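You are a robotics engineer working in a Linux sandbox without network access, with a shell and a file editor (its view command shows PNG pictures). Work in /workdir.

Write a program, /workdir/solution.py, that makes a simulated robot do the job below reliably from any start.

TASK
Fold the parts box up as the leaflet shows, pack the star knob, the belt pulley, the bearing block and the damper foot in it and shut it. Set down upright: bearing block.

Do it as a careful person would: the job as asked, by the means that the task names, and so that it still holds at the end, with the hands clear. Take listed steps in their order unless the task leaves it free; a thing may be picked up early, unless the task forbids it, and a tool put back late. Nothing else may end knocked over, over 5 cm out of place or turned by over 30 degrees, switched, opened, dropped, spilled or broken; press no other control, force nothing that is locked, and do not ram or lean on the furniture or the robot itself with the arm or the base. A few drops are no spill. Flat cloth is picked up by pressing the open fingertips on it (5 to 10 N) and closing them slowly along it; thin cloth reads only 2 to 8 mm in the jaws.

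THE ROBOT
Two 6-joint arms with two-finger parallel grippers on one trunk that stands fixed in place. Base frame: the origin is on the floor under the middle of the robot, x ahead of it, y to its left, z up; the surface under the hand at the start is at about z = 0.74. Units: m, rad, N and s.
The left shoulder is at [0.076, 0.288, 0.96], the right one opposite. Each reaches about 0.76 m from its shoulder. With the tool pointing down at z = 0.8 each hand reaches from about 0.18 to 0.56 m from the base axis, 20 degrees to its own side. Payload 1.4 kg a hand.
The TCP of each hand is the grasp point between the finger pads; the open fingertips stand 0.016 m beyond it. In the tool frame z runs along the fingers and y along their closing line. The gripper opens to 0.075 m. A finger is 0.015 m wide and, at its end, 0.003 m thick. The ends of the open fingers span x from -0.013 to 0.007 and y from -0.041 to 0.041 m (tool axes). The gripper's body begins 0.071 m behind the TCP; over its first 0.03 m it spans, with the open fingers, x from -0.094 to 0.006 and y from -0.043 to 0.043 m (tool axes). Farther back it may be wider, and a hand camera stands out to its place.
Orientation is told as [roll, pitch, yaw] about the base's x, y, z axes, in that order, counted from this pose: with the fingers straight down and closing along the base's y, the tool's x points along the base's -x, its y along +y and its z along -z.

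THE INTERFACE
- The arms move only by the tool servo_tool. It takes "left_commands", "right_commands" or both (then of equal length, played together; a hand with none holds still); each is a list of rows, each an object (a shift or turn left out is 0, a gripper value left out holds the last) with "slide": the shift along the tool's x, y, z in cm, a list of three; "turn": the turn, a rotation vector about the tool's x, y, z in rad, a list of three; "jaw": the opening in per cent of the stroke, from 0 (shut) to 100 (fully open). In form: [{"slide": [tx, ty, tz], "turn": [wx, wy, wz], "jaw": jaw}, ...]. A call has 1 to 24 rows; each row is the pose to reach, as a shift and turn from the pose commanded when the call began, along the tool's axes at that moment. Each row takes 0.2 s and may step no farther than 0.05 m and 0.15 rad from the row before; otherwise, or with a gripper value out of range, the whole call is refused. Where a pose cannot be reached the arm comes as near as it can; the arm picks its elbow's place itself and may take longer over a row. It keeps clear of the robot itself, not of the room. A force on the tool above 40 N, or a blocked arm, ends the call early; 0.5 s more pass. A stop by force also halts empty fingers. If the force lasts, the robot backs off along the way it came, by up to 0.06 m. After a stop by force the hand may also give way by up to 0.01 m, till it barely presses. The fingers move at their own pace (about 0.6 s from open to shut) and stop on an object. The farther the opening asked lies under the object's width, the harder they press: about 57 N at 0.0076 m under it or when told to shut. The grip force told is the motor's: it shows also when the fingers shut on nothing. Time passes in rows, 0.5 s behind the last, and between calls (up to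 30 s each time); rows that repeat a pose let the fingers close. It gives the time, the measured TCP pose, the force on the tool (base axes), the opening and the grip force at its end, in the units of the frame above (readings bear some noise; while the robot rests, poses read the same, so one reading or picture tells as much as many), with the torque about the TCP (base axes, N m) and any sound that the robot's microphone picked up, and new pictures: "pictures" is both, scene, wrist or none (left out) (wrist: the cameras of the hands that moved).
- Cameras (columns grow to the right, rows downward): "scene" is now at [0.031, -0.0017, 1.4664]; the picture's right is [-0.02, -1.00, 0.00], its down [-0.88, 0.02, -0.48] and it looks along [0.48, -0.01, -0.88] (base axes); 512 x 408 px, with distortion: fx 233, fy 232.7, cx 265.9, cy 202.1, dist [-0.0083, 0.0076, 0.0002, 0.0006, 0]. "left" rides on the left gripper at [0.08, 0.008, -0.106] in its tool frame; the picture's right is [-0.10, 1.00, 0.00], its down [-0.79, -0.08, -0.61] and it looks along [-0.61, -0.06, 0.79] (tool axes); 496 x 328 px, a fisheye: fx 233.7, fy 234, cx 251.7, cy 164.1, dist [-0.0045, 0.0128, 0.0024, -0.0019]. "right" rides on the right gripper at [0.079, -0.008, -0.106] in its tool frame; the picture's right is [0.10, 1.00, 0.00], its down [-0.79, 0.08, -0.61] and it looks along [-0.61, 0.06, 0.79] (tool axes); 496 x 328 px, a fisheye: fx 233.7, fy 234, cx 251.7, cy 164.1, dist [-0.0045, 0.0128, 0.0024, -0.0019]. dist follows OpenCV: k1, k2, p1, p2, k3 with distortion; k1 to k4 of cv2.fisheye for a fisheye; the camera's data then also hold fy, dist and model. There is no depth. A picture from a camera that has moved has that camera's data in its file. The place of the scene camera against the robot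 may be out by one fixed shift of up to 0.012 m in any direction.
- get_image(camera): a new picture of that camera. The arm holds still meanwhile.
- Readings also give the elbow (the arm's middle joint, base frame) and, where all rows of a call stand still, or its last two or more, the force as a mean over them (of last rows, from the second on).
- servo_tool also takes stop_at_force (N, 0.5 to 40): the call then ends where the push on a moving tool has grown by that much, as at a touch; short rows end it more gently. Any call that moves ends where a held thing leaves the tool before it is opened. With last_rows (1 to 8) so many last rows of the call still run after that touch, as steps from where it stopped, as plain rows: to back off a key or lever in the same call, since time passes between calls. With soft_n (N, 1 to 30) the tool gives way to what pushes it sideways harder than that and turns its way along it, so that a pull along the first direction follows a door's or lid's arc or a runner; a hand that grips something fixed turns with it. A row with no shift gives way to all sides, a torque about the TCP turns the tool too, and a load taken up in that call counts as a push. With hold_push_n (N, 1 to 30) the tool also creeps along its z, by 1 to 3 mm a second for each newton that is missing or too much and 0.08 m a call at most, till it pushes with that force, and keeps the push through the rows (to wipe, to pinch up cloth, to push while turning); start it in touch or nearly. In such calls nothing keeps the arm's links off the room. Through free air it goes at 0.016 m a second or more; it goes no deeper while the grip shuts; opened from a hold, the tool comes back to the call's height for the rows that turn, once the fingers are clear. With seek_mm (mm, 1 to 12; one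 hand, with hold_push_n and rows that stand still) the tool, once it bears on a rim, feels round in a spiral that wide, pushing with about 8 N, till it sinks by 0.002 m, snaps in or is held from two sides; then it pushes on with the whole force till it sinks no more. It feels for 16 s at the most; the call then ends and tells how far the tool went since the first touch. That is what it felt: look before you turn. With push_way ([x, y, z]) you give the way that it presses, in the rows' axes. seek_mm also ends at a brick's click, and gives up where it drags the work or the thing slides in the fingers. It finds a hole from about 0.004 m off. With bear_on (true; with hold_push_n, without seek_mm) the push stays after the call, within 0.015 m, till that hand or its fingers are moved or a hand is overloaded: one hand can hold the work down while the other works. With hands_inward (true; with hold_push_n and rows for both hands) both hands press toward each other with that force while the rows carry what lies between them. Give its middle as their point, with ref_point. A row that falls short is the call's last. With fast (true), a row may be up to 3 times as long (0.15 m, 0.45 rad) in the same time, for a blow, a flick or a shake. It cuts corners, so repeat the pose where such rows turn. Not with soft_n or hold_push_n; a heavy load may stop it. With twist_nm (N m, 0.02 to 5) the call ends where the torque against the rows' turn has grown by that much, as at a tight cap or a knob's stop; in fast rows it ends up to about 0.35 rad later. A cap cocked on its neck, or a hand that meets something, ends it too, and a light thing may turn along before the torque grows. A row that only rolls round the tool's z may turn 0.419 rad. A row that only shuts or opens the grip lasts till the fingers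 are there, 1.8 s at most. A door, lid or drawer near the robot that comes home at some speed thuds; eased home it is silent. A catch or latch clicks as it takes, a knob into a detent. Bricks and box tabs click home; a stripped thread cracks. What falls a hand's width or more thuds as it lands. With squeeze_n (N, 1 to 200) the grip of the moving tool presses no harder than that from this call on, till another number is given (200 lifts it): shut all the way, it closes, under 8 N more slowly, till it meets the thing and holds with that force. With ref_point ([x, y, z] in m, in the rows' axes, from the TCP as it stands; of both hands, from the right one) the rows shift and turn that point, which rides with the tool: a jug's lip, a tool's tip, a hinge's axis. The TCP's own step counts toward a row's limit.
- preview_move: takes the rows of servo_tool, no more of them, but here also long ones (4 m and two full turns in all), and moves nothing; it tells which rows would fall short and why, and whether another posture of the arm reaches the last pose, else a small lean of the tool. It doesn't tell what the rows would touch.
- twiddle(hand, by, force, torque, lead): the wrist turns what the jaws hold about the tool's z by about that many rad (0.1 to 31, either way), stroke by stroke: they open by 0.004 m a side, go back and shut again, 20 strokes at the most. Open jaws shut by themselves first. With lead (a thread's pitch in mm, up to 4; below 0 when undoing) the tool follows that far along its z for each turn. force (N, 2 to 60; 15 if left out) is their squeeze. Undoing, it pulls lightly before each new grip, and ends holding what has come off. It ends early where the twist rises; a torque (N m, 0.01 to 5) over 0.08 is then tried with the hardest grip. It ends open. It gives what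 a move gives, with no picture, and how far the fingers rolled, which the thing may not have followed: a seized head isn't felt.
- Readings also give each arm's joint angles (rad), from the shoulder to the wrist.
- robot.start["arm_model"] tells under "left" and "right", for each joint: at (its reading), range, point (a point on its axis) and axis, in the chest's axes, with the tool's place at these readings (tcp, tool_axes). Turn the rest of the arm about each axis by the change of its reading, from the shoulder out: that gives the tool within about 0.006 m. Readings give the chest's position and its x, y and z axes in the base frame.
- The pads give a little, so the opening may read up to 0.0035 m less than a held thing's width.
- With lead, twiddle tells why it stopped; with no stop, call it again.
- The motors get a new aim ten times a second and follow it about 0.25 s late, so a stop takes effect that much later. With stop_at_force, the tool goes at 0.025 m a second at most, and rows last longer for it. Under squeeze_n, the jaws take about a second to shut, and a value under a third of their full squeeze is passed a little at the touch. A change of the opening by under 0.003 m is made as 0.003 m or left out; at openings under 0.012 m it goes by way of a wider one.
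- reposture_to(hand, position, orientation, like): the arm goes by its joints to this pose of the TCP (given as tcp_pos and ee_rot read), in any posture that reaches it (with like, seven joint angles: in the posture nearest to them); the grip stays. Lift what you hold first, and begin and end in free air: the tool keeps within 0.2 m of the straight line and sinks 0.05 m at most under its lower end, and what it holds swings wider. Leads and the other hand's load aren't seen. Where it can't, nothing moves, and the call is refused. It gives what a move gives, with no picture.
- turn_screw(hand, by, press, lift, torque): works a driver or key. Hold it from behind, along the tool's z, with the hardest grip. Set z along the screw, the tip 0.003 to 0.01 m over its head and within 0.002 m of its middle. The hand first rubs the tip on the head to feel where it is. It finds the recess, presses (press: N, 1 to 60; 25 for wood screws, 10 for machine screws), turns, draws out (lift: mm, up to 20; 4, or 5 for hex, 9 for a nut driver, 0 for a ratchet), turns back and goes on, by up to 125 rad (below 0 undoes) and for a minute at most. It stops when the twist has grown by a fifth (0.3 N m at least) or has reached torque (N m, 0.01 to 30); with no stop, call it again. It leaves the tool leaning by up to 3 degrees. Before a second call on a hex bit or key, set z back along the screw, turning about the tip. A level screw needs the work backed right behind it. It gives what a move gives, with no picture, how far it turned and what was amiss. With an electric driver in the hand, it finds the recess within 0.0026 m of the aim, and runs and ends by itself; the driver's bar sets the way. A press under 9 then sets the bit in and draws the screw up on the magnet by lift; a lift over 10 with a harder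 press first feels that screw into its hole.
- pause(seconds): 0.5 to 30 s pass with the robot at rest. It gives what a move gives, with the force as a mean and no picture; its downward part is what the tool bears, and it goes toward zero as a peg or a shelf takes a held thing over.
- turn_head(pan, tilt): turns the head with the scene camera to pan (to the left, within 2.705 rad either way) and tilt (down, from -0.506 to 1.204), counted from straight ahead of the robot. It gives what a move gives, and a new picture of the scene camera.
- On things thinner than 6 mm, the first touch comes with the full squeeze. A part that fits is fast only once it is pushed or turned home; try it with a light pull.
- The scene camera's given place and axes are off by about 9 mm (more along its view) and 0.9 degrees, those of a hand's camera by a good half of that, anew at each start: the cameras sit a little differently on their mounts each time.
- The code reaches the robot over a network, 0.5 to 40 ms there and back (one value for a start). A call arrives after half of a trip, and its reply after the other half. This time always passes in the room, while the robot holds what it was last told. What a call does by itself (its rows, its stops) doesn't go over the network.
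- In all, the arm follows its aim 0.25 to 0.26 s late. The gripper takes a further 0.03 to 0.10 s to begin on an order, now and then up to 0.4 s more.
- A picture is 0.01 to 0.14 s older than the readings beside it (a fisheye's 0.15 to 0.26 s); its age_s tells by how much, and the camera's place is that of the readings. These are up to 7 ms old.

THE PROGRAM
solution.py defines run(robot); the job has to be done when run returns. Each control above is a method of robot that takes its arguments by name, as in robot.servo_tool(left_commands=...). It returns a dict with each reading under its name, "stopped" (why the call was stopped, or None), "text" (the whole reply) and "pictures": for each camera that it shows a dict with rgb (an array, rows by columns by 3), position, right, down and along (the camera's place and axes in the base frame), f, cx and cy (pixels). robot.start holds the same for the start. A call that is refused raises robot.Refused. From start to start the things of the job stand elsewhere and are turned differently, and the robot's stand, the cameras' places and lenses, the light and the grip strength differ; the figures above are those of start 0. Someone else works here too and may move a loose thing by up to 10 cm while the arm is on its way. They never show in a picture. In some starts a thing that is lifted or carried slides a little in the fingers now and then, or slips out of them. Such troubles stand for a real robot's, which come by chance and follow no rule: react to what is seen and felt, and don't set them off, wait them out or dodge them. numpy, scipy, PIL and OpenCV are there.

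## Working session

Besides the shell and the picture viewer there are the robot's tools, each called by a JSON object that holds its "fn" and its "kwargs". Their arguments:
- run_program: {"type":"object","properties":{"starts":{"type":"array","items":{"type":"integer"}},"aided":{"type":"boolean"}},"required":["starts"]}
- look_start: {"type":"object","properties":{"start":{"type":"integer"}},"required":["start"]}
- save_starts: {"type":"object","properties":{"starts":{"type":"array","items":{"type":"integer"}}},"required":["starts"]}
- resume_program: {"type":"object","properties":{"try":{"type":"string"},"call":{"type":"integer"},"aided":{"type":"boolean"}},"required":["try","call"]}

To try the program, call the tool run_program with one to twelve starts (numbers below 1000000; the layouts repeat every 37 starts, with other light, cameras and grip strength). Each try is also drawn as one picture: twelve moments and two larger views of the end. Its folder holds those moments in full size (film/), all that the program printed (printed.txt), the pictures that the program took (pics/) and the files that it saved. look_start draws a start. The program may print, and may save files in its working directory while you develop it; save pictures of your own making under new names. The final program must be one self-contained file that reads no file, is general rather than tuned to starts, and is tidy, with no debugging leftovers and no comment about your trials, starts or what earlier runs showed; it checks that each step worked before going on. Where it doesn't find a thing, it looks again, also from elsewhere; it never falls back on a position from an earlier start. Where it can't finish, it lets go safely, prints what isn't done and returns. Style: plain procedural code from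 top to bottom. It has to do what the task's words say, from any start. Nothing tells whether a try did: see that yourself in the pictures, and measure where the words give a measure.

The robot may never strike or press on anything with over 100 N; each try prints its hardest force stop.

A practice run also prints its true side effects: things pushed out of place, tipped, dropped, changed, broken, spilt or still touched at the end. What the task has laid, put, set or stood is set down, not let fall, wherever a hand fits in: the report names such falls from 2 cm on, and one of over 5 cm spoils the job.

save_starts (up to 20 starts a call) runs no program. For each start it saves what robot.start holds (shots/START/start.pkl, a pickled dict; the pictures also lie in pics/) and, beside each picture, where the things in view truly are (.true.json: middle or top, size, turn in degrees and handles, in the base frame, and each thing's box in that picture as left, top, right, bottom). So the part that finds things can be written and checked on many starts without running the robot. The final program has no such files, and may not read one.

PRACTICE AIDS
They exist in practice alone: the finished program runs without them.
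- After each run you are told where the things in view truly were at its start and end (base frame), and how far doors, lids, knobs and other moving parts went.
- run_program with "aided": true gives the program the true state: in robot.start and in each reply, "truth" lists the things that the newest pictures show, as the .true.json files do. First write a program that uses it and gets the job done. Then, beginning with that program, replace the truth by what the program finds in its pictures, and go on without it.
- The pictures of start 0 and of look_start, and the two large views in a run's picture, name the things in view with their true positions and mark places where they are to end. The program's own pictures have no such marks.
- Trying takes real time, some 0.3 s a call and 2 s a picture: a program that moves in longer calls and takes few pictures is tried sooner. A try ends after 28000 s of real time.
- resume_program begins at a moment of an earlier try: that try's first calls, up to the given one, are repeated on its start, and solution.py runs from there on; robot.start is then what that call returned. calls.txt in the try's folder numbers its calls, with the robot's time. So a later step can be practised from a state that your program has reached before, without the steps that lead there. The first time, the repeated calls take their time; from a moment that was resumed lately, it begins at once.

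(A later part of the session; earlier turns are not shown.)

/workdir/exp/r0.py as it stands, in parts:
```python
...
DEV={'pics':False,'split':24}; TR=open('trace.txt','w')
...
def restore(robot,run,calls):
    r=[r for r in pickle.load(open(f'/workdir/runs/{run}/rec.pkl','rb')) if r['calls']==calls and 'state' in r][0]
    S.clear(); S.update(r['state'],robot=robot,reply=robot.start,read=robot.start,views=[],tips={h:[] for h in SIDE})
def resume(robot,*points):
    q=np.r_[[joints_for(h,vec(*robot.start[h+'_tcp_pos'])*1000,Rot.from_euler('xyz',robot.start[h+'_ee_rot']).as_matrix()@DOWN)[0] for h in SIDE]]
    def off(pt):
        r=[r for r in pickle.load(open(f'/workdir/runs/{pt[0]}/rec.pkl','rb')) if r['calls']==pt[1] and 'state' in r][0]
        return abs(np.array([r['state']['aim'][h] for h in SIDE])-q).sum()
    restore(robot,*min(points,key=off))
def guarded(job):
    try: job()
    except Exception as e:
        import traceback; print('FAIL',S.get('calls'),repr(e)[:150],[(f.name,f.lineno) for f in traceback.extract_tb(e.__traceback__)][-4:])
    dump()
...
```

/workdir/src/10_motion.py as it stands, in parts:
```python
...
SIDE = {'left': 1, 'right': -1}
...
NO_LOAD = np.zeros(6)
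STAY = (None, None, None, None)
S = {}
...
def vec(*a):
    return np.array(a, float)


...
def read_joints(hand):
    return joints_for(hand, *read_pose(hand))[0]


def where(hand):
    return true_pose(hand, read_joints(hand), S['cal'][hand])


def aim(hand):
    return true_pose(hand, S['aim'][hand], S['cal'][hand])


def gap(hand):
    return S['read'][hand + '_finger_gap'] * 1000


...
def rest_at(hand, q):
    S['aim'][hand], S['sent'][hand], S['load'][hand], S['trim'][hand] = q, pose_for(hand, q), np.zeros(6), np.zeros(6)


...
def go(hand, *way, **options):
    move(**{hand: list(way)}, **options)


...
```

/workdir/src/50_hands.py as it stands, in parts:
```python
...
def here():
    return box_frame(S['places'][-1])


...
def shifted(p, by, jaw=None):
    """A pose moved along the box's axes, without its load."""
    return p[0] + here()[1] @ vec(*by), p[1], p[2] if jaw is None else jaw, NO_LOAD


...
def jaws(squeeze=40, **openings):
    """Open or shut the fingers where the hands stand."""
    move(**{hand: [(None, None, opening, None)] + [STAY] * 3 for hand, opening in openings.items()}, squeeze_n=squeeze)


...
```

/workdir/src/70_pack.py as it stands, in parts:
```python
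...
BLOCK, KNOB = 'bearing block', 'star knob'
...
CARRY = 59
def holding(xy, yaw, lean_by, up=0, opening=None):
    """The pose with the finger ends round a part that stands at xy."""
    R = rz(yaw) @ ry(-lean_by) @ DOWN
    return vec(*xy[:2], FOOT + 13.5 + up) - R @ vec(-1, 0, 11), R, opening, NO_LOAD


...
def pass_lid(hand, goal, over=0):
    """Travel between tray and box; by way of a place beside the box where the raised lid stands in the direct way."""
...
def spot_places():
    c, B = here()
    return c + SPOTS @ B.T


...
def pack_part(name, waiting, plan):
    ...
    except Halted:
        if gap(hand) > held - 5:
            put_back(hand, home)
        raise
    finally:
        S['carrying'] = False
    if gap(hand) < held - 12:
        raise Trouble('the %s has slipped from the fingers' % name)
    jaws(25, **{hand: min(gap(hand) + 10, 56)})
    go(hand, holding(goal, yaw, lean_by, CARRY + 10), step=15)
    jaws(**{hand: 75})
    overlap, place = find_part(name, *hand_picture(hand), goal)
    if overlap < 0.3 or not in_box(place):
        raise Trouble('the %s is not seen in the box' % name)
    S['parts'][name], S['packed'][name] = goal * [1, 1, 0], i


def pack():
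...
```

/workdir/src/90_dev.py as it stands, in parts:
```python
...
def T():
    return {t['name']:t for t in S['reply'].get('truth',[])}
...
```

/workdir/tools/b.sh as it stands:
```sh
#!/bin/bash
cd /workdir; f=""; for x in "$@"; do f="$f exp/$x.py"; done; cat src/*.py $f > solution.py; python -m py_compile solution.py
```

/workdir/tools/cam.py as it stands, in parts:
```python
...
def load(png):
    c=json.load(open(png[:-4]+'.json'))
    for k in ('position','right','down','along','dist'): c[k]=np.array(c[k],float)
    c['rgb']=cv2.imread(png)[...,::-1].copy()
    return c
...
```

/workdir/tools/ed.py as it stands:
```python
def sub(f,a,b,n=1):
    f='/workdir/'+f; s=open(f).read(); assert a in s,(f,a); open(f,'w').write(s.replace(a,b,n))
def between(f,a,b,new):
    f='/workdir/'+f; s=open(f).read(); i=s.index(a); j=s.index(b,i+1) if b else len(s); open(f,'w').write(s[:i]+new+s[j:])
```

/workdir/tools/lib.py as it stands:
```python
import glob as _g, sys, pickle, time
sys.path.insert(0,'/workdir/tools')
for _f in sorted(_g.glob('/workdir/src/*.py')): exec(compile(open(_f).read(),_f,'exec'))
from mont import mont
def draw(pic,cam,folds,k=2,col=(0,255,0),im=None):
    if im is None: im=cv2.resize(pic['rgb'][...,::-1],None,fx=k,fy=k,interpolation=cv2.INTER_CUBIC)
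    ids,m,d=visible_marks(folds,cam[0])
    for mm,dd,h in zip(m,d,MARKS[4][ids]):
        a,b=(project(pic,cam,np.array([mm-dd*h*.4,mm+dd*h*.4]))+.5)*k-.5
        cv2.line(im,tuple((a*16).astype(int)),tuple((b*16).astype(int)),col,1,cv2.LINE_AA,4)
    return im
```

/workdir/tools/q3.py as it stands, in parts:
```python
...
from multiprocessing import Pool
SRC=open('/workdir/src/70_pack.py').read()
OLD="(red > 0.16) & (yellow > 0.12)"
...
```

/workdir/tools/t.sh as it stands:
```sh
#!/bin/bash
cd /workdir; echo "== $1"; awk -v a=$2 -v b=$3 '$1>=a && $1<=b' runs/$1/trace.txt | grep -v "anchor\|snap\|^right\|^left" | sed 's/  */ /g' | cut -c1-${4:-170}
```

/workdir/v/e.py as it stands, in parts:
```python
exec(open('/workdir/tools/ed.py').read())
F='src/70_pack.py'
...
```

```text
truly, at the end (base frame, m): parts box middle [0.358, 0.117, 0.741], turned -76.0 degrees; star knob middle [0.501, 0.031, 0.756], turned -157.0 degrees; parts box inside top [0.36, 0.117, 0.743], turned -76.0 degrees; belt pulley middle [0.372, 0.161, 0.754], turned 175.0 degrees; bearing block middle [0.345, 0.069, 0.757], turned -166.0 degrees; damper foot middle [0.326, 0.149, 0.755], turned 54.0 degrees; folded blue t-shirt middle [0.355, 0.595, 0.771], turned -89.0 degrees; blue t-shirt middle [0.388, -0.349, 0.777], its own corners (two of the hem, then the upper outer ends) [[0.364, -0.378, 0.745], [0.375, -0.319, 0.745], [0.358, -0.26, 0.745], [0.434, -0.395, 0.745]], the middle of its top edge [0.402, -0.322, 0.804], 19% lying open; folded blue t-shirt middle [0.365, 0.599, 0.75], turned -91.0 degrees; shirt basket middle [0.38, -0.34, 0.77], turned -90.0 degrees; parts box left side middle [0.337, 0.2, 0.763], turned to 91.6 degrees (shut 90.0, open 0.0); parts box left lid wing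 middle [0.479, 0.24, 0.825], turned to 62.6 degrees (shut 90.0, open 0.0); parts box left back ear middle [0.409, 0.193, 0.762], turned to 89.1 degrees (shut 90.0, open 0.0); parts box wall top middle [0.292, 0.1, 0.784], turned to 90.9 degrees (shut 90.0, open 0.0); parts box inner wall middle [0.296, 0.101, 0.763], turned to 88.1 degrees (shut 90.0, open 0.0); parts box front wall middle [0.289, 0.099, 0.763], turned to 89.3 degrees (shut 90.0, open 0.0)
truly, parts that move: parts box right front ear turns from 90 (shut) to 0 (open) degrees: -0 at the start, -28.7 to 148.2 on the way, 89.5 at the end; parts box front wall turns from 90 (shut) to 0 (open) degrees: -0 at the start, -0 to 90.8 on the way, 89.3 at the end; parts box wall top turns from 90 (shut) to 0 (open) degrees: -0 at the start, -0 to 97.3 on the way, 90.9 at the end; parts box inner wall turns from 90 (shut) to 0 (open) degrees: 0 at the start, 0 to 106.9 on the way, 88.1 at the end; parts box right side turns from 90 (shut) to 0 (open) degrees: 0 at the start, 0 to 146.8 on the way, 89.9 at the end; parts box left front ear turns from 90 (shut) to 0 (open) degrees: -0 at the start, -26.3 to 146.3 on the way, 89.6 at the end; parts box right back ear turns from 90 (shut) to 0 (open) degrees: 0 at the start, -28.6 to 149.3 on the way, 87.7 at the end; parts box left side turns from 90 (shut) to 0 (open) degrees: 0 at the start, 0 to 145.4 on the way, 91.6 at the end
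drag [ 6 -6 -1]; miss l 5; err [-6.1  4.8  0.7] edge 176 taken 6
59:; 70:RS13; 81:LS12; 91:LS85 LBE-11 LFE-11; 101:RS86 RBE-13 RFE-13; 112:RS77 RFE87; 123:LS76 LFE86; 138:RS86 LS86 FW22; 159:FW89 IW88 WT91; 174:LBE89; 189:RBE88 LS90; 236:BW38 LW60 RW61 FL66; 258:dam l-20 [-1  1] ; 282:bea r12 [ 0 -1] ; 303:bel l28 [-1 -3] ; packing: stopped in row 11 (right hand): the held thing left the tool; the commanded pose is now the measured one
324:; packing: the star knob was not seen
357:; packing: a part was not found
  return _methods._mean(a, axis=axis, dtype=dtype,
  ret = ret.dtype.type(ret / rcount)
packing: the star knob was not seen
417:; packing: the star knob was not seen
449:; packing: a part was not found
481:; packing: the star knob was not seen
Stopped, as not all parts are packed. Not done: packing, shutting.

start 170: the program ran to its end; ended at 969 s after 411 calls; force stops 0; side effects: none; picture: runs/137_start170/film.png
truly, at the start (base frame, m): parts box middle [0.263, 0.244, 0.741], turned -93.0 degrees; star knob middle [0.23, 0.017, 0.756], turned -92.0 degrees; parts box inside top [0.265, 0.244, 0.743], turned -93.0 degrees; belt pulley middle [0.228, -0.055, 0.755], turned -92.0 degrees; bearing block middle [0.328, 0.014, 0.758], turned -2.0 degrees; damper foot middle [0.326, -0.058, 0.756], turned -92.0 degrees; blue t-shirt middle [0.338, -0.299, 0.777], its own corners (two of the hem, then the upper outer ends) [[0.314, -0.328, 0.745], [0.325, -0.269, 0.745], [0.308, -0.21, 0.745], [0.384, -0.345, 0.745]], the middle of its top edge [0.352, -0.272, 0.804], 19% lying open; shirt basket middle [0.33, -0.29, 0.77], turned -90.0 degrees; parts box back wall middle [0.356, 0.238, 0.741], turned to -0.0 degrees (shut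 90.0, open 0.0); parts box left side middle [0.27, 0.352, 0.741], turned to 0.0 degrees (shut 90.0, open 0.0); parts box left back ear middle [0.362, 0.346, 0.741], turned to 0.0 degrees (shut 90.0, open 0.0); parts box front wall middle [0.17, 0.249, 0.741], turned to -0.0 degrees (shut 90.0, open 0.0); parts box right side middle [0.257, 0.136, 0.741], turned to 0.0 degrees (shut 90.0, open 0.0); parts box right back ear middle [0.349, 0.13, 0.741], turned to 0.0 degrees (shut 90.0, open 0.0); parts box left front ear middle [0.174, 0.357, 0.741], turned to -0.0 degrees (shut 90.0, open 0.0); parts box lid middle [0.444, 0.233, 0.741], turned to -0.0 degrees (shut 90.0, open 0.0)
truly, at the end (base frame, m): parts box inside top [0.389, 0.167, 0.743], turned -77.0 degrees; folded blue t-shirt middle [0.305, 0.645, 0.771], turned -89.0 degrees; blue t-shirt middle [0.338, -0.299, 0.777], its own corners (two of the hem, then the upper outer ends) [[0.314, -0.328, 0.745], [0.325, -0.269, 0.745], [0.308, -0.21, 0.745], [0.384, -0.345, 0.745]], the middle of its top edge [0.352, -0.272, 0.804], 19% lying open; shirt basket middle [0.33, -0.29, 0.77], turned -90.0 degrees; folded blue t-shirt middle [0.315, 0.649, 0.75], turned -91.0 degrees; parts box left side middle [0.368, 0.251, 0.763], turned to 89.7 degrees (shut 90.0, open 0.0); parts box left lid wing middle [0.372, 0.248, 0.765], turned to 87.5 degrees (shut 90.0, open 0.0); parts box wall top middle [0.321, 0.151, 0.785], turned to 90.2 degrees (shut 90.0, open 0.0); parts box front wall middle [0.317, 0.15, 0.763], turned to 89.3 degrees (shut 90.0, open 0.0); parts box lid middle [0.392, 0.167, 0.782], turned to 92.3 degrees (shut 90.0, open 0.0); box leaflet middle [0.611, 0.548, 0.873], turned -98.0 degrees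; parts box back wall middle [0.457, 0.182, 0.763], turned to 90.2 degrees (shut 90.0, open 0.0)
truly, parts that move: parts box back wall turns from 90 (shut) to 0 (open) degrees: -0 at the start, -0.8 to 90.6 on the way, 90.2 at the end; parts box left side turns from 90 (shut) to 0 (open) degrees: 0 at the start, 0 to 146.7 on the way, 89.7 at the end; parts box left back ear turns from 90 (shut) to 0 (open) degrees: 0 at the start, -28.1 to 152.4 on the way, 89.7 at the end; parts box front wall turns from 90 (shut) to 0 (open) degrees: -0 at the start, -0 to 90.9 on the way, 89.3 at the end; parts box right side turns from 90 (shut) to 0 (open) degrees: 0 at the start, 0 to 144.4 on the way, 90 at the end; parts box right back ear turns from 90 (shut) to 0 (open) degrees: 0 at the start, -23.3 to 148.2 on the way, 89.7 at the end; parts box left front ear turns from 90 (shut) to 0 (open) degrees: -0 at the start, -28.2 to 142.1 on the way, 89.5 at the end; parts box lid turns from 90 (shut) to 0 (open) degrees: -0 at the start, -0 to 92.3 on the way, 92.3 at the end
miss l 2; miss r 1; miss r 2; miss r 4; drag [-10   0   0]; drag [ 5 -3 -1]; drag [ 0 -6  0]; miss r 7; miss l 5; err [-3.   3.  -0.3] edge 185 taken 66
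71:; 82:; 93:; 104:RS14; 115:RS18 LS12; 125:LS86 LBE-13 LFE-13; 135:RS85 RBE-9(-15) RFE-9(-15); 146:RS77 RFE87; 157:LS77 LFE83; 172:RS85 LS86 FW22; 192:LFE90 FW89 IW90 WT92; 207:RS90 LS92 LBE90; 222:RBE87; 269:BW39 LW58 RW63 FL64; 291:bel l-20 [0 1] ; 311:sta l-20 [0 0] ; 331:bea l28 [ 2 -2] ; 354:dam l12 [-3 -3] ; 358:; 370:; 402:BW96 LID92(86) LW88 RW88 FL88(64) d[-1  1 13]; shut lid: a wing or the flap lies outside the box
410:FL88(78); The box is folded, packed and shut.
```

```bash
cd /workdir; tools/t.sh 137_start169 300 335 200; grep -n "left the tool" runs/137_start169/calls.txt | head
```

```text
== 137_start169
300 pack_part:27 L[-41,28,81] e-1,2,-0 F1,0,-2 g53 box d-2,-1,0 
301 jaws<pack_part:28 L[-41,28,81] e0,1,1 F1,1,1 g75 box d-2,-1,0 
302 settle<hand_picture:2 L[-41,28,81] e0,2,1 F-2,-1,-0 g75 box d-2,-1,0 
303 see belt pulley 0.93 [ 2.7 -0.4] 
304 travel<park:3 L[-374,-45,204] e0,0,-1 F1,-2,-1 g75 box d-2,-1,0 
305 pass_lid:13 R[266,103,81] e0,-1,-1 F0,-1,1 g62 box d-2,-1,0 
306 settle<hand_picture:2 R[266,103,81] e0,-1,-2 F1,-2,1 g62 box d-2,-1,0 
307 see star knob 1.00 [2.1 1.5] 
308 take_part:18 R[260,106,35] e0,-1,0 F1,-2,1 g62 box d-2,-1,0 
309 settle<hand_picture:2 R[260,106,35] e1,0,-0 F0,0,2 g62 box d-2,-1,0 
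310 see star knob 1.00 [0.4 0.2] 
311 take_part:23 R[260,106,12] e0,0,-0 F0,0,1 g55 box d-2,-1,0 
312 jaws<take_part:24 R[260,106,12] e0,1,-0 F-2,3,2 g41 box d-2,-1,0 
312 plan star knob [ 38. 1. 345. 36. 0. 36.] [('star knob', 'right', 36)]
313 pack_part:6 R[260,106,71] e1,1,0 F0,0,-2 g41 box d-2,-1,0 
314 pass_lid:13 R[42,29,71] e40,15,-2 F-1,1,0 g1 box d-3,-1,0 STOP stopped in row 11 (right hand): the held thing left the tool; the comm 
315 jaws<let_go:6 L[-375,-44,203] e0,0,-0 F2,-2,-1 g75 R[82,44,70] e0,0,-1 F2,-1,0 g0 box d-3,-1,0 
316 let_go:9 R[73,16,138] e1,1,-0 F0,0,-1 g0 box d-3,-1,0 
319 travel<views_from:4 L[-58,113,186] e0,-1,-0 F0,0,-0 g75 R[85,89,162] e1,0,-0 F0,-6,-0 g75 box d-3,-1,0 
323 travel<views_from:4 L[-75,-21,168] e1,1,-1 F0,3,0 g75 R[75,-21,168] e0,-1,1 F-2,3,1 g75 box d-3,-1,0 
325 travel<park:3 L[-373,-44,204] e0,-1,-0 F0,1,0 g75 R[535,-285,204] e0,-1,-0 F-2,-1,-2 g75 box d-2,-1,0 
326 survey_parts:14 box d-2,-1,0 
326 see star knob 0.07 [-177. 127.3] 
327 survey_parts:14 box d-2,-1,0 
327 see star knob 0.05 [-182.7 133.1] 
328 pass_lid:13 R[253,75,162] e0,-1,-0 F1,-4,-2 g75 box d-2,-1,0 
329 settle<hand_picture:2 R[253,75,162] e0,-1,-2 F0,2,1 g75 box d-2,-1,0 
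330 see star knob 0.11 [ 13. -268.7] 
331 travel<park:3 R[535,-285,204] e1,0,-0 F-2,0,-1 g75 box d-2,-1,0 
332 pass_lid:13 L[0,-1,162] e0,-1,-0 F-2,-2,-1 g75 box d-2,-1,0 
333 settle<hand_picture:2 L[0,-1,162] e1,0,0 F-2,-3,-1 g75 box d-2,-1,0 
334 see star knob 0.11 [-192.9 9.7] 
335 travel<park:3 L[-373,-44,204] e-2,0,-0 F-1,0,0 g75 box d-2,-1,0 
```

View /workdir/runs/137_start169/film.png

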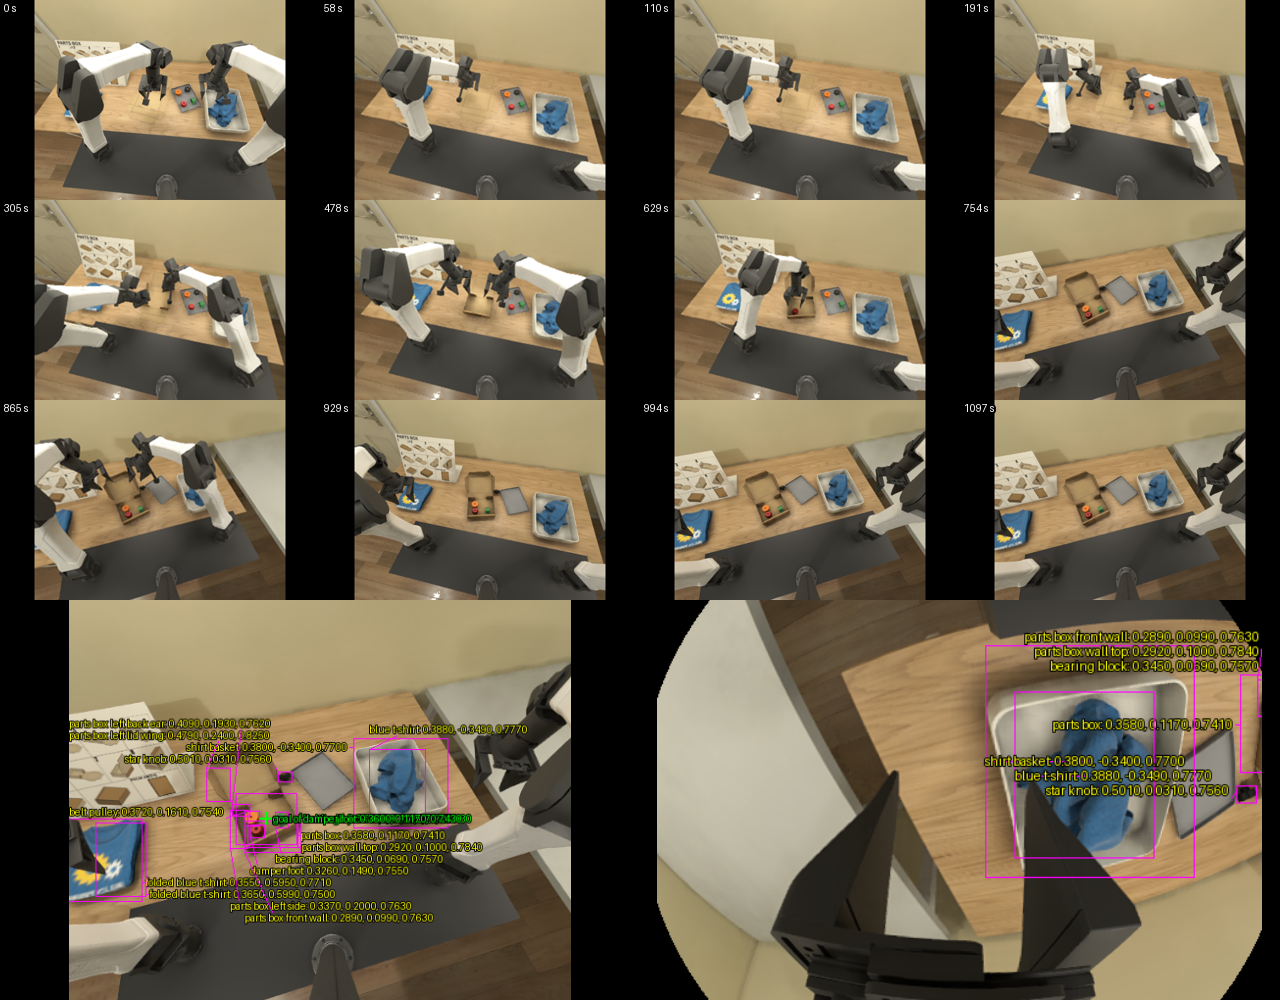

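```bash
cd /workdir; for d in runs/*/; do f=$d/trace.txt; [ -f $f ] || continue; n=$(grep -n "left the tool" $f | grep "pass_lid\|pack_part" | cut -d: -f1); for k in $n; do echo "== $d"; head -$k $f | grep " plan " | tail -1 | cut -c1-120; head -$k $f | grep "jaws<take_part" | tail -1 | cut -c1-100;  sed -n "${k}p" $f | cut -c1-120; done; done 2>/dev/null | tail -60; echo; cat runs/1[1-3]*/trace.txt | grep -B1 " plan star knob" | grep -v "^--" | paste - - | sed 's/.* g\([0-9]*\) .*plan star knob.*\(right\|left\)., \(-*[0-9]*\)).*/\3 \1/' | sort -n | uniq -c | head -50
```

```text
== runs/098_start69/
281 jaws<take_part:21 R[268,-64,17] e0,0,-0 F-1,0,6 g39     
282 pack_part:5 R[268,-64,71] e1,2,-19 F1,0,-1 g20    STOP stopped in row 3 (right hand): the held thing left the tool; 
== runs/098_start69/
298 jaws<take_part:21 R[269,-61,17] e1,1,0 F-1,0,6 g39     
299 pack_part:5 R[269,-61,71] e1,1,-24 F0,-1,-1 g22    STOP stopped in row 3 (right hand): the held thing left the tool;
== runs/112_start91/
333 plan belt pulley [41.  3. 90. 12. 15. 12.] [('belt pulley', 'right', 12)]
333 jaws<take_part:24 R[284,-134,12] e0,-1,-0 F0,0,1 g43  box d1,-2,0   
334 pack_part:5 R[284,-134,71] e0,0,1 F-1,0,-2 g31  box d1,-2,0  STOP stopped in row 4 (right hand): the held thing left
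== runs/130_start134/
317 plan star knob [ 38.   3. 345.  12.  15.  12.] [('star knob', 'right', 12)]
317 jaws<take_part:24 R[250,21,12] e0,0,-0 F0,0,2 g40     
318 pack_part:6 R[250,21,71] e0,1,-1 F1,0,-2 g28    STOP stopped in row 4 (right hand): the held thing left the tool; th
== runs/136_start160/
245 plan star knob [ 35.   2. 120. -20. 315. -20.] [('star knob', 'right', -20)]
245 jaws<take_part:24 R[263,106,13] e0,1,-0 F1,-1,1 g43     
248 pass_lid:13 R[-43,-26,72] e-1,0,0 F0,-1,1 g28    STOP stopped in row 4 (right hand): the held thing left the tool; t
== runs/136_start160/
334 plan damper foot [ 39.   1. 345.  28.   0.  28.] [('damper foot', 'right', 28)]
334 jaws<take_part:24 R[367,162,12] e1,1,2 F-1,1,5 g40     
335 pack_part:6 R[367,162,71] e-1,1,-16 F1,1,-2 g21    STOP stopped in row 3 (right hand): the held thing left the tool;
== runs/137_start169/
312 plan star knob [ 38.   1. 345.  36.   0.  36.] [('star knob', 'right', 36)]
312 jaws<take_part:24 R[260,106,12] e0,1,-0 F-2,3,2 g41  box d-2,-1,0   
314 pass_lid:13 R[42,29,71] e40,15,-2 F-1,1,0 g1  box d-3,-1,0  STOP stopped in row 11 (right hand): the held thing left

      2 -20 40
      1 -20 41
      4 -20 42
      4 -20 43
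      1 -12 42
      1 -12 43
      9 0 40
      1 0 41
      1 0 42
     11 0 43
      1 0 44
      5 12 40
      4 12 41
      7 12 42
      3 12 43
      3 20 40
      2 20 42
      2 28 40
      1 28 41
      1 28 42
      1 28 43
      2 36 40
      5 36 41
      2 36 42
      8 36 43
      1 271 see star knob 0.12 [-171.9  -39.2] 	271 plan star knob [ 11.   3. 345.   0.  15.   0.] [('star knob', 'right', 36)]
      1 309 see star knob 0.08 [2.2 0.2] 	309 plan star knob [27.  1.  0. 36.  0. 36.] [('bearing block', 'right', 12)]
      1 334 see star knob 0.16 [ 1.  -0.8] 	334 plan star knob [ 14.   1. 330.  28.   0.  28.] [('bearing block', 'right', 12)]
      1 349 see star knob 0.10 [6.9 3.8] 	349 plan star knob [  2.   1. 285. -12. 165.   0.] [('star knob', 'right', 36)]
      1 359 see star knob 0.15 [ 0.8 -0.7] 	359 plan star knob [ 10.   1. 330.  28.   0.  28.] [('bearing block', 'right', 12)]
      1 372 see star knob 0.22 [-162.9 -461.6] 	372 plan star knob [33.  0. 60. 28. 45. 28.] [('bearing block', 'right', 12)]
      1 391 see star knob 0.23 [ 1.  -0.7] 	391 plan star knob [  3.   1. 150.   0. 165.   0.] [('bearing block', 'right', 12)]
      1 405 see star knob -0.0 True	405 plan star knob [ 34.   2.  45. -12. 345. -12.] [('bearing block', 'right', 12)]
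      1 409 see star knob 0.04 [-38.2 -34.6] 	409 plan star knob [ 2.  1. 90. 36.  0. 36.] [('star knob', 'right', 36)]
      1 422 see star knob 0.14 [ 142.5 -390.3] 	422 plan star knob [ 28.   2. 315.  20.  30.  20.] [('bearing block', 'right', 12)]
      1 441 see star knob 0.07 [-26.6   3.2] 	441 plan star knob [  1.   1. 285. -12. 165.   0.] [('star knob', 'right', 36)]
      1 502 see star knob 0.05 [-26.5   2.2] 	502 plan star knob [  2.   1. 285. -12. 165.   0.] [('star knob', 'right', 36)]
```

```bash
cd /workdir; cat tools/ld.py | head -20; python - <<'E'
import pickle, numpy as np, cv2
R=pickle.load(open('runs/137_start169/rec.pkl','rb'))
ims=[]
for r in R:
    if r['tag']=='part' and r['name']=='star knob' and r['calls'] in (307,310):
        print(r['calls'], r['truth'])
        im=r['pic']['rgb']; b=r['truth']['box'] if 'box' in r['truth'] else None
        ims.append(cv2.resize(im[60:300,130:370],None,fx=2.5,fy=2.5,interpolation=cv2.INTER_CUBIC))
im=np.hstack(ims).astype(float); im=(255*(im/255)**0.6).astype(np.uint8)
cv2.imwrite('v/k169.png',im[...,::-1])
E
```

```text
exec(open('/workdir/tools/lib.py').read())
def recs(lo=80,hi=999):
    out=[]
    for f in sorted(_g.glob('/workdir/runs/*/rec.pkl')):
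        n=f.split('/')[3]
        if lo<=int(n[:3])<=hi:
            out+=[{**r,'run':n} for r in pickle.load(open(f,'rb')) if 'views' in r and 'before' in r and 'parts box' in r['truth']]
    return out
INV={v:k for k,v in MINE.items()}
307 {'name': 'star knob', 'centre': [0.524, -0.111, 0.756], 'size': [0.044, 0.04, 0.024], 'yaw': 114.0, 'tilt': 0, 'foot_top_z': [0.744, 0.768]}
310 {'name': 'star knob', 'centre': [0.524, -0.111, 0.756], 'size': [0.044, 0.04, 0.024], 'yaw': 114.0, 'tilt': 0, 'foot_top_z': [0.744, 0.768]}
```

View /workdir/v/k169.png

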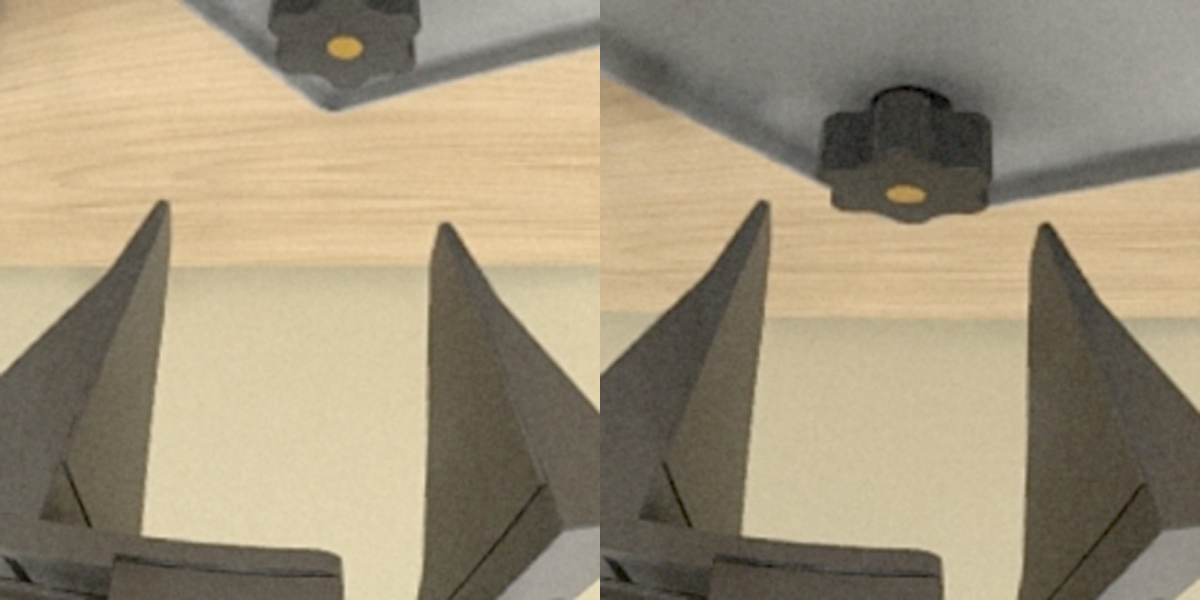

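```bash
cd /workdir; grep -n "^31[234]\b" runs/137_start169/calls.txt | cut -c1-1500; ls runs/137_start169 runs/137_start169/film
```

```text
312:312 728.2 s servo_tool
313:313 729.5 s servo_tool
314:314 733.3 s servo_tool
runs/137_start169:
calls.txt
film
film.png
pics
printed.txt
rec.pkl
solution.py
trace.txt

runs/137_start169/film:
00_0s.png
01_58s.png
02_110s.png
03_191s.png
04_305s.png
05_478s.png
06_629s.png
07_754s.png
08_865s.png
09_929s.png
10_994s.png
11_1097s.png
```

```bash
cd /workdir; cat > exp/k1.py <<'E'
def run(robot):
    def job():
        restore(robot,'137_start169',236); S['calls']=312
        for h in SIDE: rest_at(h,read_joints(h))
        S['jaw'].update(right=0,left=75); S['carrying']=True
        DEV['pics']=True; DEV['split']=2
        global call
        c0=call; ims=[]
        def call(name,**a):
            r=c0(name,**a)
            if 'right' in r.get('pictures',{}):
                ims.append(r['pictures']['right']['rgb']); t=T().get(KNOB); c,B=here()
                print(S['calls'],'g%.1f'%gap('right'),'f%.0f'%r['right_grasp_force'], t and (B.T@(vec(*t['centre'])*1000+S['err']*[1,1,0]-c), t['tilt'], t['yaw']), B.T@(where('right')[0]+where('right')[1][:,2]*11-c))
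                cv2.imwrite('k%d.png'%S['calls'],ims[-1][...,::-1])
            return r
        hand='right'; home=(*aim(hand),None,NO_LOAD); go(hand,STAY)
        go(hand, shifted(home, (0, 0, CARRY)), step=15)
        pass_lid(hand, holding(spot_places()[1], 0, 36, CARRY))
        go(hand,STAY,STAY)
    guarded(job)
E
tools/b.sh r0 k1
```

```text
(no output)
```

{"fn": "resume_program", "kwargs": {"try": "137_start169", "call": 312, "aided": true}}

```text
start 169: the program ran to its end; ended at 735 s after 7 calls; force stops 0; side effects: order knob was dropped, not set down; star knob was let fall 6 cm into its place; picture: runs/138_start169/film.png
truly, at the start (base frame, m): parts box middle [0.425, 0.156, 0.741], turned -101.0 degrees; star knob middle [0.524, -0.111, 0.756], turned 114.0 degrees; parts box inside top [0.426, 0.156, 0.743], turned -101.0 degrees; belt pulley middle [0.495, -0.045, 0.755], turned 114.0 degrees; bearing block middle [0.435, -0.15, 0.758], turned -156.0 degrees; damper foot middle [0.406, -0.085, 0.756], turned 114.0 degrees; parts box right front ear middle [0.311, 0.068, 0.741], turned to -0.0 degrees (shut 90.0, open 0.0); parts box front wall middle [0.333, 0.173, 0.741], turned to -0.0 degrees (shut 90.0, open 0.0); parts box wall top middle [0.309, 0.178, 0.741], turned to -0.0 degrees (shut 90.0, open 0.0); parts box inner wall middle [0.285, 0.183, 0.741], turned to 0.0 degrees (shut 90.0, open 0.0); parts box right side middle [0.404, 0.05, 0.741], turned to 0.0 degrees (shut 90.0, open 0.0); blue t-shirt middle [0.388, -0.349, 0.777], its own corners (two of the hem, then the upper outer ends) [[0.364, -0.378, 0.745], [0.375, -0.319, 0.745], [0.358, -0.26, 0.745], [0.434, -0.395, 0.745]], the middle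 of its top edge [0.402, -0.322, 0.804], 19% lying open; shirt basket middle [0.38, -0.34, 0.77], turned -90.0 degrees; order tray middle [0.464, -0.098, 0.747], turned 114.0 degrees; parts box left front ear middle [0.351, 0.28, 0.741], turned to -0.0 degrees (shut 90.0, open 0.0); parts box right back ear middle [0.495, 0.033, 0.741], turned to 0.0 degrees (shut 90.0, open 0.0)
truly, at the end (base frame, m): parts box middle [0.358, 0.117, 0.741], turned -76.0 degrees; star knob middle [0.401, -0.02, 0.752], turned 5.0 degrees; parts box inside top [0.36, 0.117, 0.743], turned -76.0 degrees; belt pulley middle [0.372, 0.161, 0.754], turned 175.0 degrees; bearing block middle [0.345, 0.069, 0.757], turned -166.0 degrees; damper foot middle [0.326, 0.149, 0.755], turned 54.0 degrees; parts box right side middle [0.38, 0.033, 0.763], turned to 89.8 degrees (shut 90.0, open 0.0); parts box right back ear middle [0.441, 0.073, 0.763], turned to 87.7 degrees (shut 90.0, open 0.0); parts box right lid wing middle [0.524, 0.066, 0.825], turned to 60.9 degrees (shut 90.0, open 0.0); order tray middle [0.464, -0.098, 0.747], turned 114.0 degrees; parts box right front ear middle [0.307, 0.042, 0.763], turned to 89.5 degrees (shut 90.0, open 0.0); parts box back wall middle [0.444, 0.139, 0.755], turned to 38.4 degrees (shut 90.0, open 0.0); parts box lid middle [0.509, 0.155, 0.812], turned to 3.0 degrees (shut 90.0, open 0.0); parts box wall top middle [0.292, 0.1, 0.784], turned to 90.9 degrees (shut 90.0, open 0.0); parts box inner wall middle [0.296, 0.101, 0.763], turned to 88.1 degrees (shut 90.0, open 0.0); parts box front wall middle [0.289, 0.099, 0.763], turned to 89.3 degrees (shut 90.0, open 0.0)
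truly, parts that move: parts box right front ear turns from 90 (shut) to 0 (open) degrees: -0 at the start, -28.7 to 148.2 on the way, 89.5 at the end; parts box front wall turns from 90 (shut) to 0 (open) degrees: -0 at the start, -0 to 90.8 on the way, 89.3 at the end; parts box wall top turns from 90 (shut) to 0 (open) degrees: -0 at the start, -0 to 97.3 on the way, 90.9 at the end; parts box inner wall turns from 90 (shut) to 0 (open) degrees: 0 at the start, 0 to 106.9 on the way, 88.1 at the end; parts box right side turns from 90 (shut) to 0 (open) degrees: 0 at the start, 0 to 146.8 on the way, 89.8 at the end; parts box left front ear turns from 90 (shut) to 0 (open) degrees: -0 at the start, -26.3 to 146.3 on the way, 89.6 at the end; parts box right back ear turns from 90 (shut) to 0 (open) degrees: 0 at the start, -28.6 to 149.3 on the way, 87.7 at the end; parts box left side turns from 90 (shut) to 0 (open) degrees: 0 at the start, 0 to 145.4 on the way, 91.6 at the end
313 g41.4 f22 (array([259.3, 102.8,  16. ]), 0, 112.0) [259.  104.4  15.7]
314 g41.3 f21 (array([259.8, 100.6,  44. ]), 0, 112.0) [260.  103.6  44.8]
315 g41.3 f22 (array([260.1, 101.6,  73. ]), 0, 112.0) [259.1 104.   73.8]
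316 g41.3 f21 (array([260.1, 101.6,  73. ]), 0, 112.0) [259.1 104.   73.9]
317 g41.3 f22 (array([216.2,  84.2,  73. ]), 1, 115.0) [216.3  87.2  74.4]
318 g41.3 f21 (array([172.4,  70.9,  74. ]), 1, 119.0) [172.9  72.5  74.8]
319 g21.5 f0 (array([140.8,   5.7,  12. ]), 0, 5.0) [129.7  56.7  73.9]
FAIL 319 Halted('stopped in row 2 (right hand): the held thing left the tool; the commanded pose is now the measured one') [('job', 2312), ('pass_lid', 1806), ('go', 241), ('move', 35)]
```

```bash
cd /workdir; sed -i "s/go(hand,STAY)$/jaws(55,right=0)/" exp/k1.py; grep -n "jaws(55" exp/k1.py; tools/b.sh r0 k1
```

```text
16:        hand='right'; home=(*aim(hand),None,NO_LOAD); jaws(55,right=0)
```

{"fn": "resume_program", "kwargs": {"try": "137_start169", "call": 312, "aided": true}}

```text
start 169: the program ran to its end; ended at 739 s after 12 calls; force stops 0; side effects: order knob is still touched; picture: runs/139_start169/film.png
truly, at the start (base frame, m): parts box middle [0.425, 0.156, 0.741], turned -101.0 degrees; star knob middle [0.524, -0.111, 0.756], turned 114.0 degrees; parts box inside top [0.426, 0.156, 0.743], turned -101.0 degrees; belt pulley middle [0.495, -0.045, 0.755], turned 114.0 degrees; bearing block middle [0.435, -0.15, 0.758], turned -156.0 degrees; damper foot middle [0.406, -0.085, 0.756], turned 114.0 degrees; parts box right front ear middle [0.311, 0.068, 0.741], turned to -0.0 degrees (shut 90.0, open 0.0); parts box front wall middle [0.333, 0.173, 0.741], turned to -0.0 degrees (shut 90.0, open 0.0); parts box wall top middle [0.309, 0.178, 0.741], turned to -0.0 degrees (shut 90.0, open 0.0); parts box inner wall middle [0.285, 0.183, 0.741], turned to 0.0 degrees (shut 90.0, open 0.0); parts box right side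 middle [0.404, 0.05, 0.741], turned to 0.0 degrees (shut 90.0, open 0.0); blue t-shirt middle [0.388, -0.349, 0.777], its own corners (two of the hem, then the upper outer ends) [[0.364, -0.378, 0.745], [0.375, -0.319, 0.745], [0.358, -0.26, 0.745], [0.434, -0.395, 0.745]], the middle of its top edge [0.402, -0.322, 0.804], 19% lying open; shirt basket middle [0.38, -0.34, 0.77], turned -90.0 degrees; order tray middle [0.464, -0.098, 0.747], turned 114.0 degrees; parts box left front ear middle [0.351, 0.28, 0.741], turned to -0.0 degrees (shut 90.0, open 0.0); parts box right back ear middle [0.495, 0.033, 0.741], turned to 0.0 degrees (shut 90.0, open 0.0)
truly, at the end (base frame, m): parts box middle [0.358, 0.116, 0.741], turned -76.0 degrees; star knob middle [0.397, 0.08, 0.812], turned 123.0 degrees; parts box inside top [0.36, 0.117, 0.743], turned -76.0 degrees; belt pulley middle [0.372, 0.161, 0.754], turned 175.0 degrees; bearing block middle [0.345, 0.069, 0.757], turned -166.0 degrees; damper foot middle [0.326, 0.149, 0.755], turned 54.0 degrees; parts box right side middle [0.38, 0.033, 0.763], turned to 89.8 degrees (shut 90.0, open 0.0); parts box right back ear middle [0.441, 0.073, 0.763], turned to 87.8 degrees (shut 90.0, open 0.0); parts box wall top middle [0.292, 0.099, 0.784], turned to 90.9 degrees (shut 90.0, open 0.0); parts box back wall middle [0.444, 0.138, 0.755], turned to 38.5 degrees (shut 90.0, open 0.0); parts box inner wall middle [0.296, 0.1, 0.763], turned to 88.1 degrees (shut 90.0, open 0.0); parts box front wall middle [0.289, 0.099, 0.763], turned to 89.3 degrees (shut 90.0, open 0.0); parts box left back ear middle [0.41, 0.193, 0.762], turned to 89.1 degrees (shut 90.0, open 0.0); parts box right lid wing middle [0.524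, 0.066, 0.825], turned to 60.9 degrees (shut 90.0, open 0.0); parts box left side middle [0.337, 0.2, 0.763], turned to 91.6 degrees (shut 90.0, open 0.0); parts box lid middle [0.509, 0.155, 0.812], turned to 3.0 degrees (shut 90.0, open 0.0)
truly, parts that move: parts box right front ear turns from 90 (shut) to 0 (open) degrees: -0 at the start, -0 to 89.5 on the way, 89.5 at the end; parts box front wall turns from 90 (shut) to 0 (open) degrees: -0 at the start, -0 to 89.3 on the way, 89.3 at the end; parts box wall top turns from 90 (shut) to 0 (open) degrees: -0 at the start, -0 to 90.9 on the way, 90.9 at the end; parts box inner wall turns from 90 (shut) to 0 (open) degrees: 0 at the start, 0 to 88.1 on the way, 88.1 at the end; parts box right side turns from 90 (shut) to 0 (open) degrees: 0 at the start, 0 to 89.8 on the way, 89.8 at the end; parts box left front ear turns from 90 (shut) to 0 (open) degrees: -0 at the start, -0 to -0 on the way, -0 at the end; parts box right back ear turns from 90 (shut) to 0 (open) degrees: 0 at the start, 0 to 87.8 on the way, 87.8 at the end; parts box right lid wing turns from 90 (shut) to 0 (open) degrees: 60.9 at the start, 60.9 to 60.9 on the way, 60.9 at the end
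313 g40.1 f54 (array([260.8, 104.5,  16. ]), 1, 108.0) [259.3 105.1  15.4]
314 g40.1 f54 (array([260.8, 104.5,  16. ]), 1, 108.0) [259.3 105.3  15.6]
315 g40.3 f54 (array([261.3, 102.3,  43. ]), 0, 109.0) [259.7 103.5  44.1]
316 g40.3 f54 (array([261.3, 102.3,  73. ]), 0, 109.0) [260.  103.3  73.9]
317 g40.1 f54 (array([261.3, 102.3,  73. ]), 0, 108.0) [260.1 103.4  73.8]
318 g40.1 f54 (array([216.7,  86.1,  74. ]), 1, 112.0) [216.6  87.   74.3]
319 g40.1 f54 (array([171.9,  73. ,  77. ]), 1, 115.0) [172.3  73.5  77.1]
320 g40.1 f53 (array([128.8,  58.5,  74. ]), 1, 118.0) [128.9  57.8  74.3]
321 g40.1 f54 (array([85.2, 42. , 73. ]), 1, 121.0) [85.5 41.4 74.3]
322 g40.1 f54 (array([42.1, 27.5, 73. ]), 1, 123.0) [41.3 25.8 74.9]
323 g40.1 f53 (array([43.1, 27.2, 72. ]), 1, 123.0) [41.8 25.4 74. ]
324 g40.1 f53 (array([43.1, 27.2, 72. ]), 1, 123.0) [41.9 25.2 73.9]
```

```bash
cd /workdir; grep -l "jaws(.*{hand: 0})" old/*.py 2>/dev/null | head; grep -h "jaws(.*\*\*{hand: 0})" runs/*/solution.py | sort | uniq -c
```

```text
old/final_123.py
    261     jaws(**{hand: 0})
    153     jaws(25, **{hand: 0})
     93     jaws(50, **{hand: 0})
```

```bash
cd /workdir; python - <<'E'
exec(open('/workdir/tools/ed.py').read())
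sub('src/70_pack.py',"    jaws(25, **{hand: 0})\n","    jaws(50, **{hand: 0})\n")
sub('src/70_pack.py',"    jaws(25, **{hand: min(gap(hand) + 10, 56)})","    jaws(**{hand: min(gap(hand) + 10, 56)})")
E
cat exp/s5.py; for r in 130_start134 136_start160 112_start91; do tr ';' '\n' < runs/$r/printed.txt | grep "BW[34]" | head -1; done
```

```text
def run(robot):
    def job():
        resume(robot,('108_start80',236),('108_start90',230)); pack(); shut_box(); park(*SIDE)
    guarded(job)
 237:LS92 BW37 LID21 LW62 RW62 FL56
 235:LS91 BW37 LID5 LW60 RW62 FL63
 264:LS91 BW37 LW62 RW58 FL61
```

```bash
cd /workdir; cat > exp/s5.py <<'E'
def run(robot):
    def job():
        resume(robot,('130_start134',237),('136_start160',235),('137_start169',236)); pack()
    guarded(job)
E
tools/b.sh r0 s5
```

```text
(no output)
```

{"fn": "resume_program", "kwargs": {"try": "136_start160", "call": 235, "aided": true}}

```text
start 160: the program ran to its end; ended at 736 s after 87 calls; force stops 0; side effects: none; picture: runs/140_start160/film.png
truly, at the start (base frame, m): parts box middle [0.401, 0.052, 0.741], turned -96.0 degrees; star knob middle [0.515, -0.158, 0.756], turned -102.0 degrees; parts box inside top [0.403, 0.051, 0.743], turned -96.0 degrees; belt pulley middle [0.5, -0.228, 0.755], turned -102.0 degrees; bearing block middle [0.611, -0.178, 0.758], turned -12.0 degrees; damper foot middle [0.596, -0.249, 0.756], turned -102.0 degrees; parts box front wall middle [0.309, 0.062, 0.741], turned to -0.0 degrees (shut 90.0, open 0.0); parts box wall top middle [0.284, 0.065, 0.741], turned to -0.0 degrees (shut 90.0, open 0.0); parts box inner wall middle [0.26, 0.068, 0.741], turned to -0.0 degrees (shut 90.0, open 0.0); parts box left front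 ear middle [0.319, 0.17, 0.741], turned to -0.0 degrees (shut 90.0, open 0.0); parts box left side middle [0.413, 0.159, 0.741], turned to 0.0 degrees (shut 90.0, open 0.0); parts box right front ear middle [0.295, -0.045, 0.741], turned to -0.0 degrees (shut 90.0, open 0.0); parts box right side middle [0.389, -0.056, 0.741], turned to 0.0 degrees (shut 90.0, open 0.0); parts box back wall middle [0.494, 0.041, 0.741], turned to -0.0 degrees (shut 90.0, open 0.0); parts box left back ear middle [0.505, 0.149, 0.741], turned to 0.0 degrees (shut 90.0, open 0.0); parts box right back ear middle [0.481, -0.066, 0.741], turned to 0.0 degrees (shut 90.0, open 0.0)
truly, at the end (base frame, m): parts box middle [0.358, 0.073, 0.741], turned -77.0 degrees; star knob middle [0.311, 0.103, 0.755], turned 86.0 degrees; parts box inside top [0.359, 0.073, 0.743], turned -77.0 degrees; belt pulley middle [0.343, 0.027, 0.754], turned -88.0 degrees; bearing block middle [0.377, 0.12, 0.757], turned 32.0 degrees; damper foot middle [0.395, 0.039, 0.755], turned -87.0 degrees; parts box right side middle [0.377, -0.012, 0.763], turned to 90.1 degrees (shut 90.0, open 0.0); parts box right back ear middle [0.44, 0.027, 0.763], turned to 85.5 degrees (shut 90.0, open 0.0); parts box wall top middle [0.291, 0.058, 0.784], turned to 90.8 degrees (shut 90.0, open 0.0); parts box back wall middle [0.444, 0.092, 0.755], turned to 37.6 degrees (shut 90.0, open 0.0); parts box inner wall middle [0.295, 0.059, 0.763], turned to 88.2 degrees (shut 90.0, open 0.0); parts box front wall middle [0.288, 0.057, 0.763], turned to 89.3 degrees (shut 90.0, open 0.0); parts box left back ear middle [0.412, 0.148, 0.762], turned to 87.8 degrees (shut 90.0, open 0.0); parts box right lid wing middle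 [0.522, 0.018, 0.824], turned to 62.3 degrees (shut 90.0, open 0.0); parts box lid middle [0.51, 0.107, 0.812], turned to 3.6 degrees (shut 90.0, open 0.0); parts box left side middle [0.339, 0.157, 0.763], turned to 91.1 degrees (shut 90.0, open 0.0)
truly, parts that move: parts box front wall turns from 90 (shut) to 0 (open) degrees: -0 at the start, -0 to 90.8 on the way, 89.3 at the end; parts box wall top turns from 90 (shut) to 0 (open) degrees: -0 at the start, -0 to 98 on the way, 90.8 at the end; parts box inner wall turns from 90 (shut) to 0 (open) degrees: -0 at the start, -0 to 108.3 on the way, 88.2 at the end; parts box left front ear turns from 90 (shut) to 0 (open) degrees: -0 at the start, -27.1 to 144.8 on the way, 89.6 at the end; parts box left side turns from 90 (shut) to 0 (open) degrees: 0 at the start, 0 to 145.8 on the way, 91.1 at the end; parts box right front ear turns from 90 (shut) to 0 (open) degrees: -0 at the start, -26 to 151.2 on the way, 89.5 at the end; parts box right side turns from 90 (shut) to 0 (open) degrees: 0 at the start, 0 to 145.4 on the way, 90.1 at the end; parts box back wall turns from 90 (shut) to 0 (open) degrees: -0 at the start, -0.8 to 76.1 on the way, 37.6 at the end
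261:sta r-20 [ 3 -1] ; 282:bea r36 [0 0] ; 294:glance0.39; 302:bel r12 [2 0] ; 322:dam r28 [1 1] ;
```

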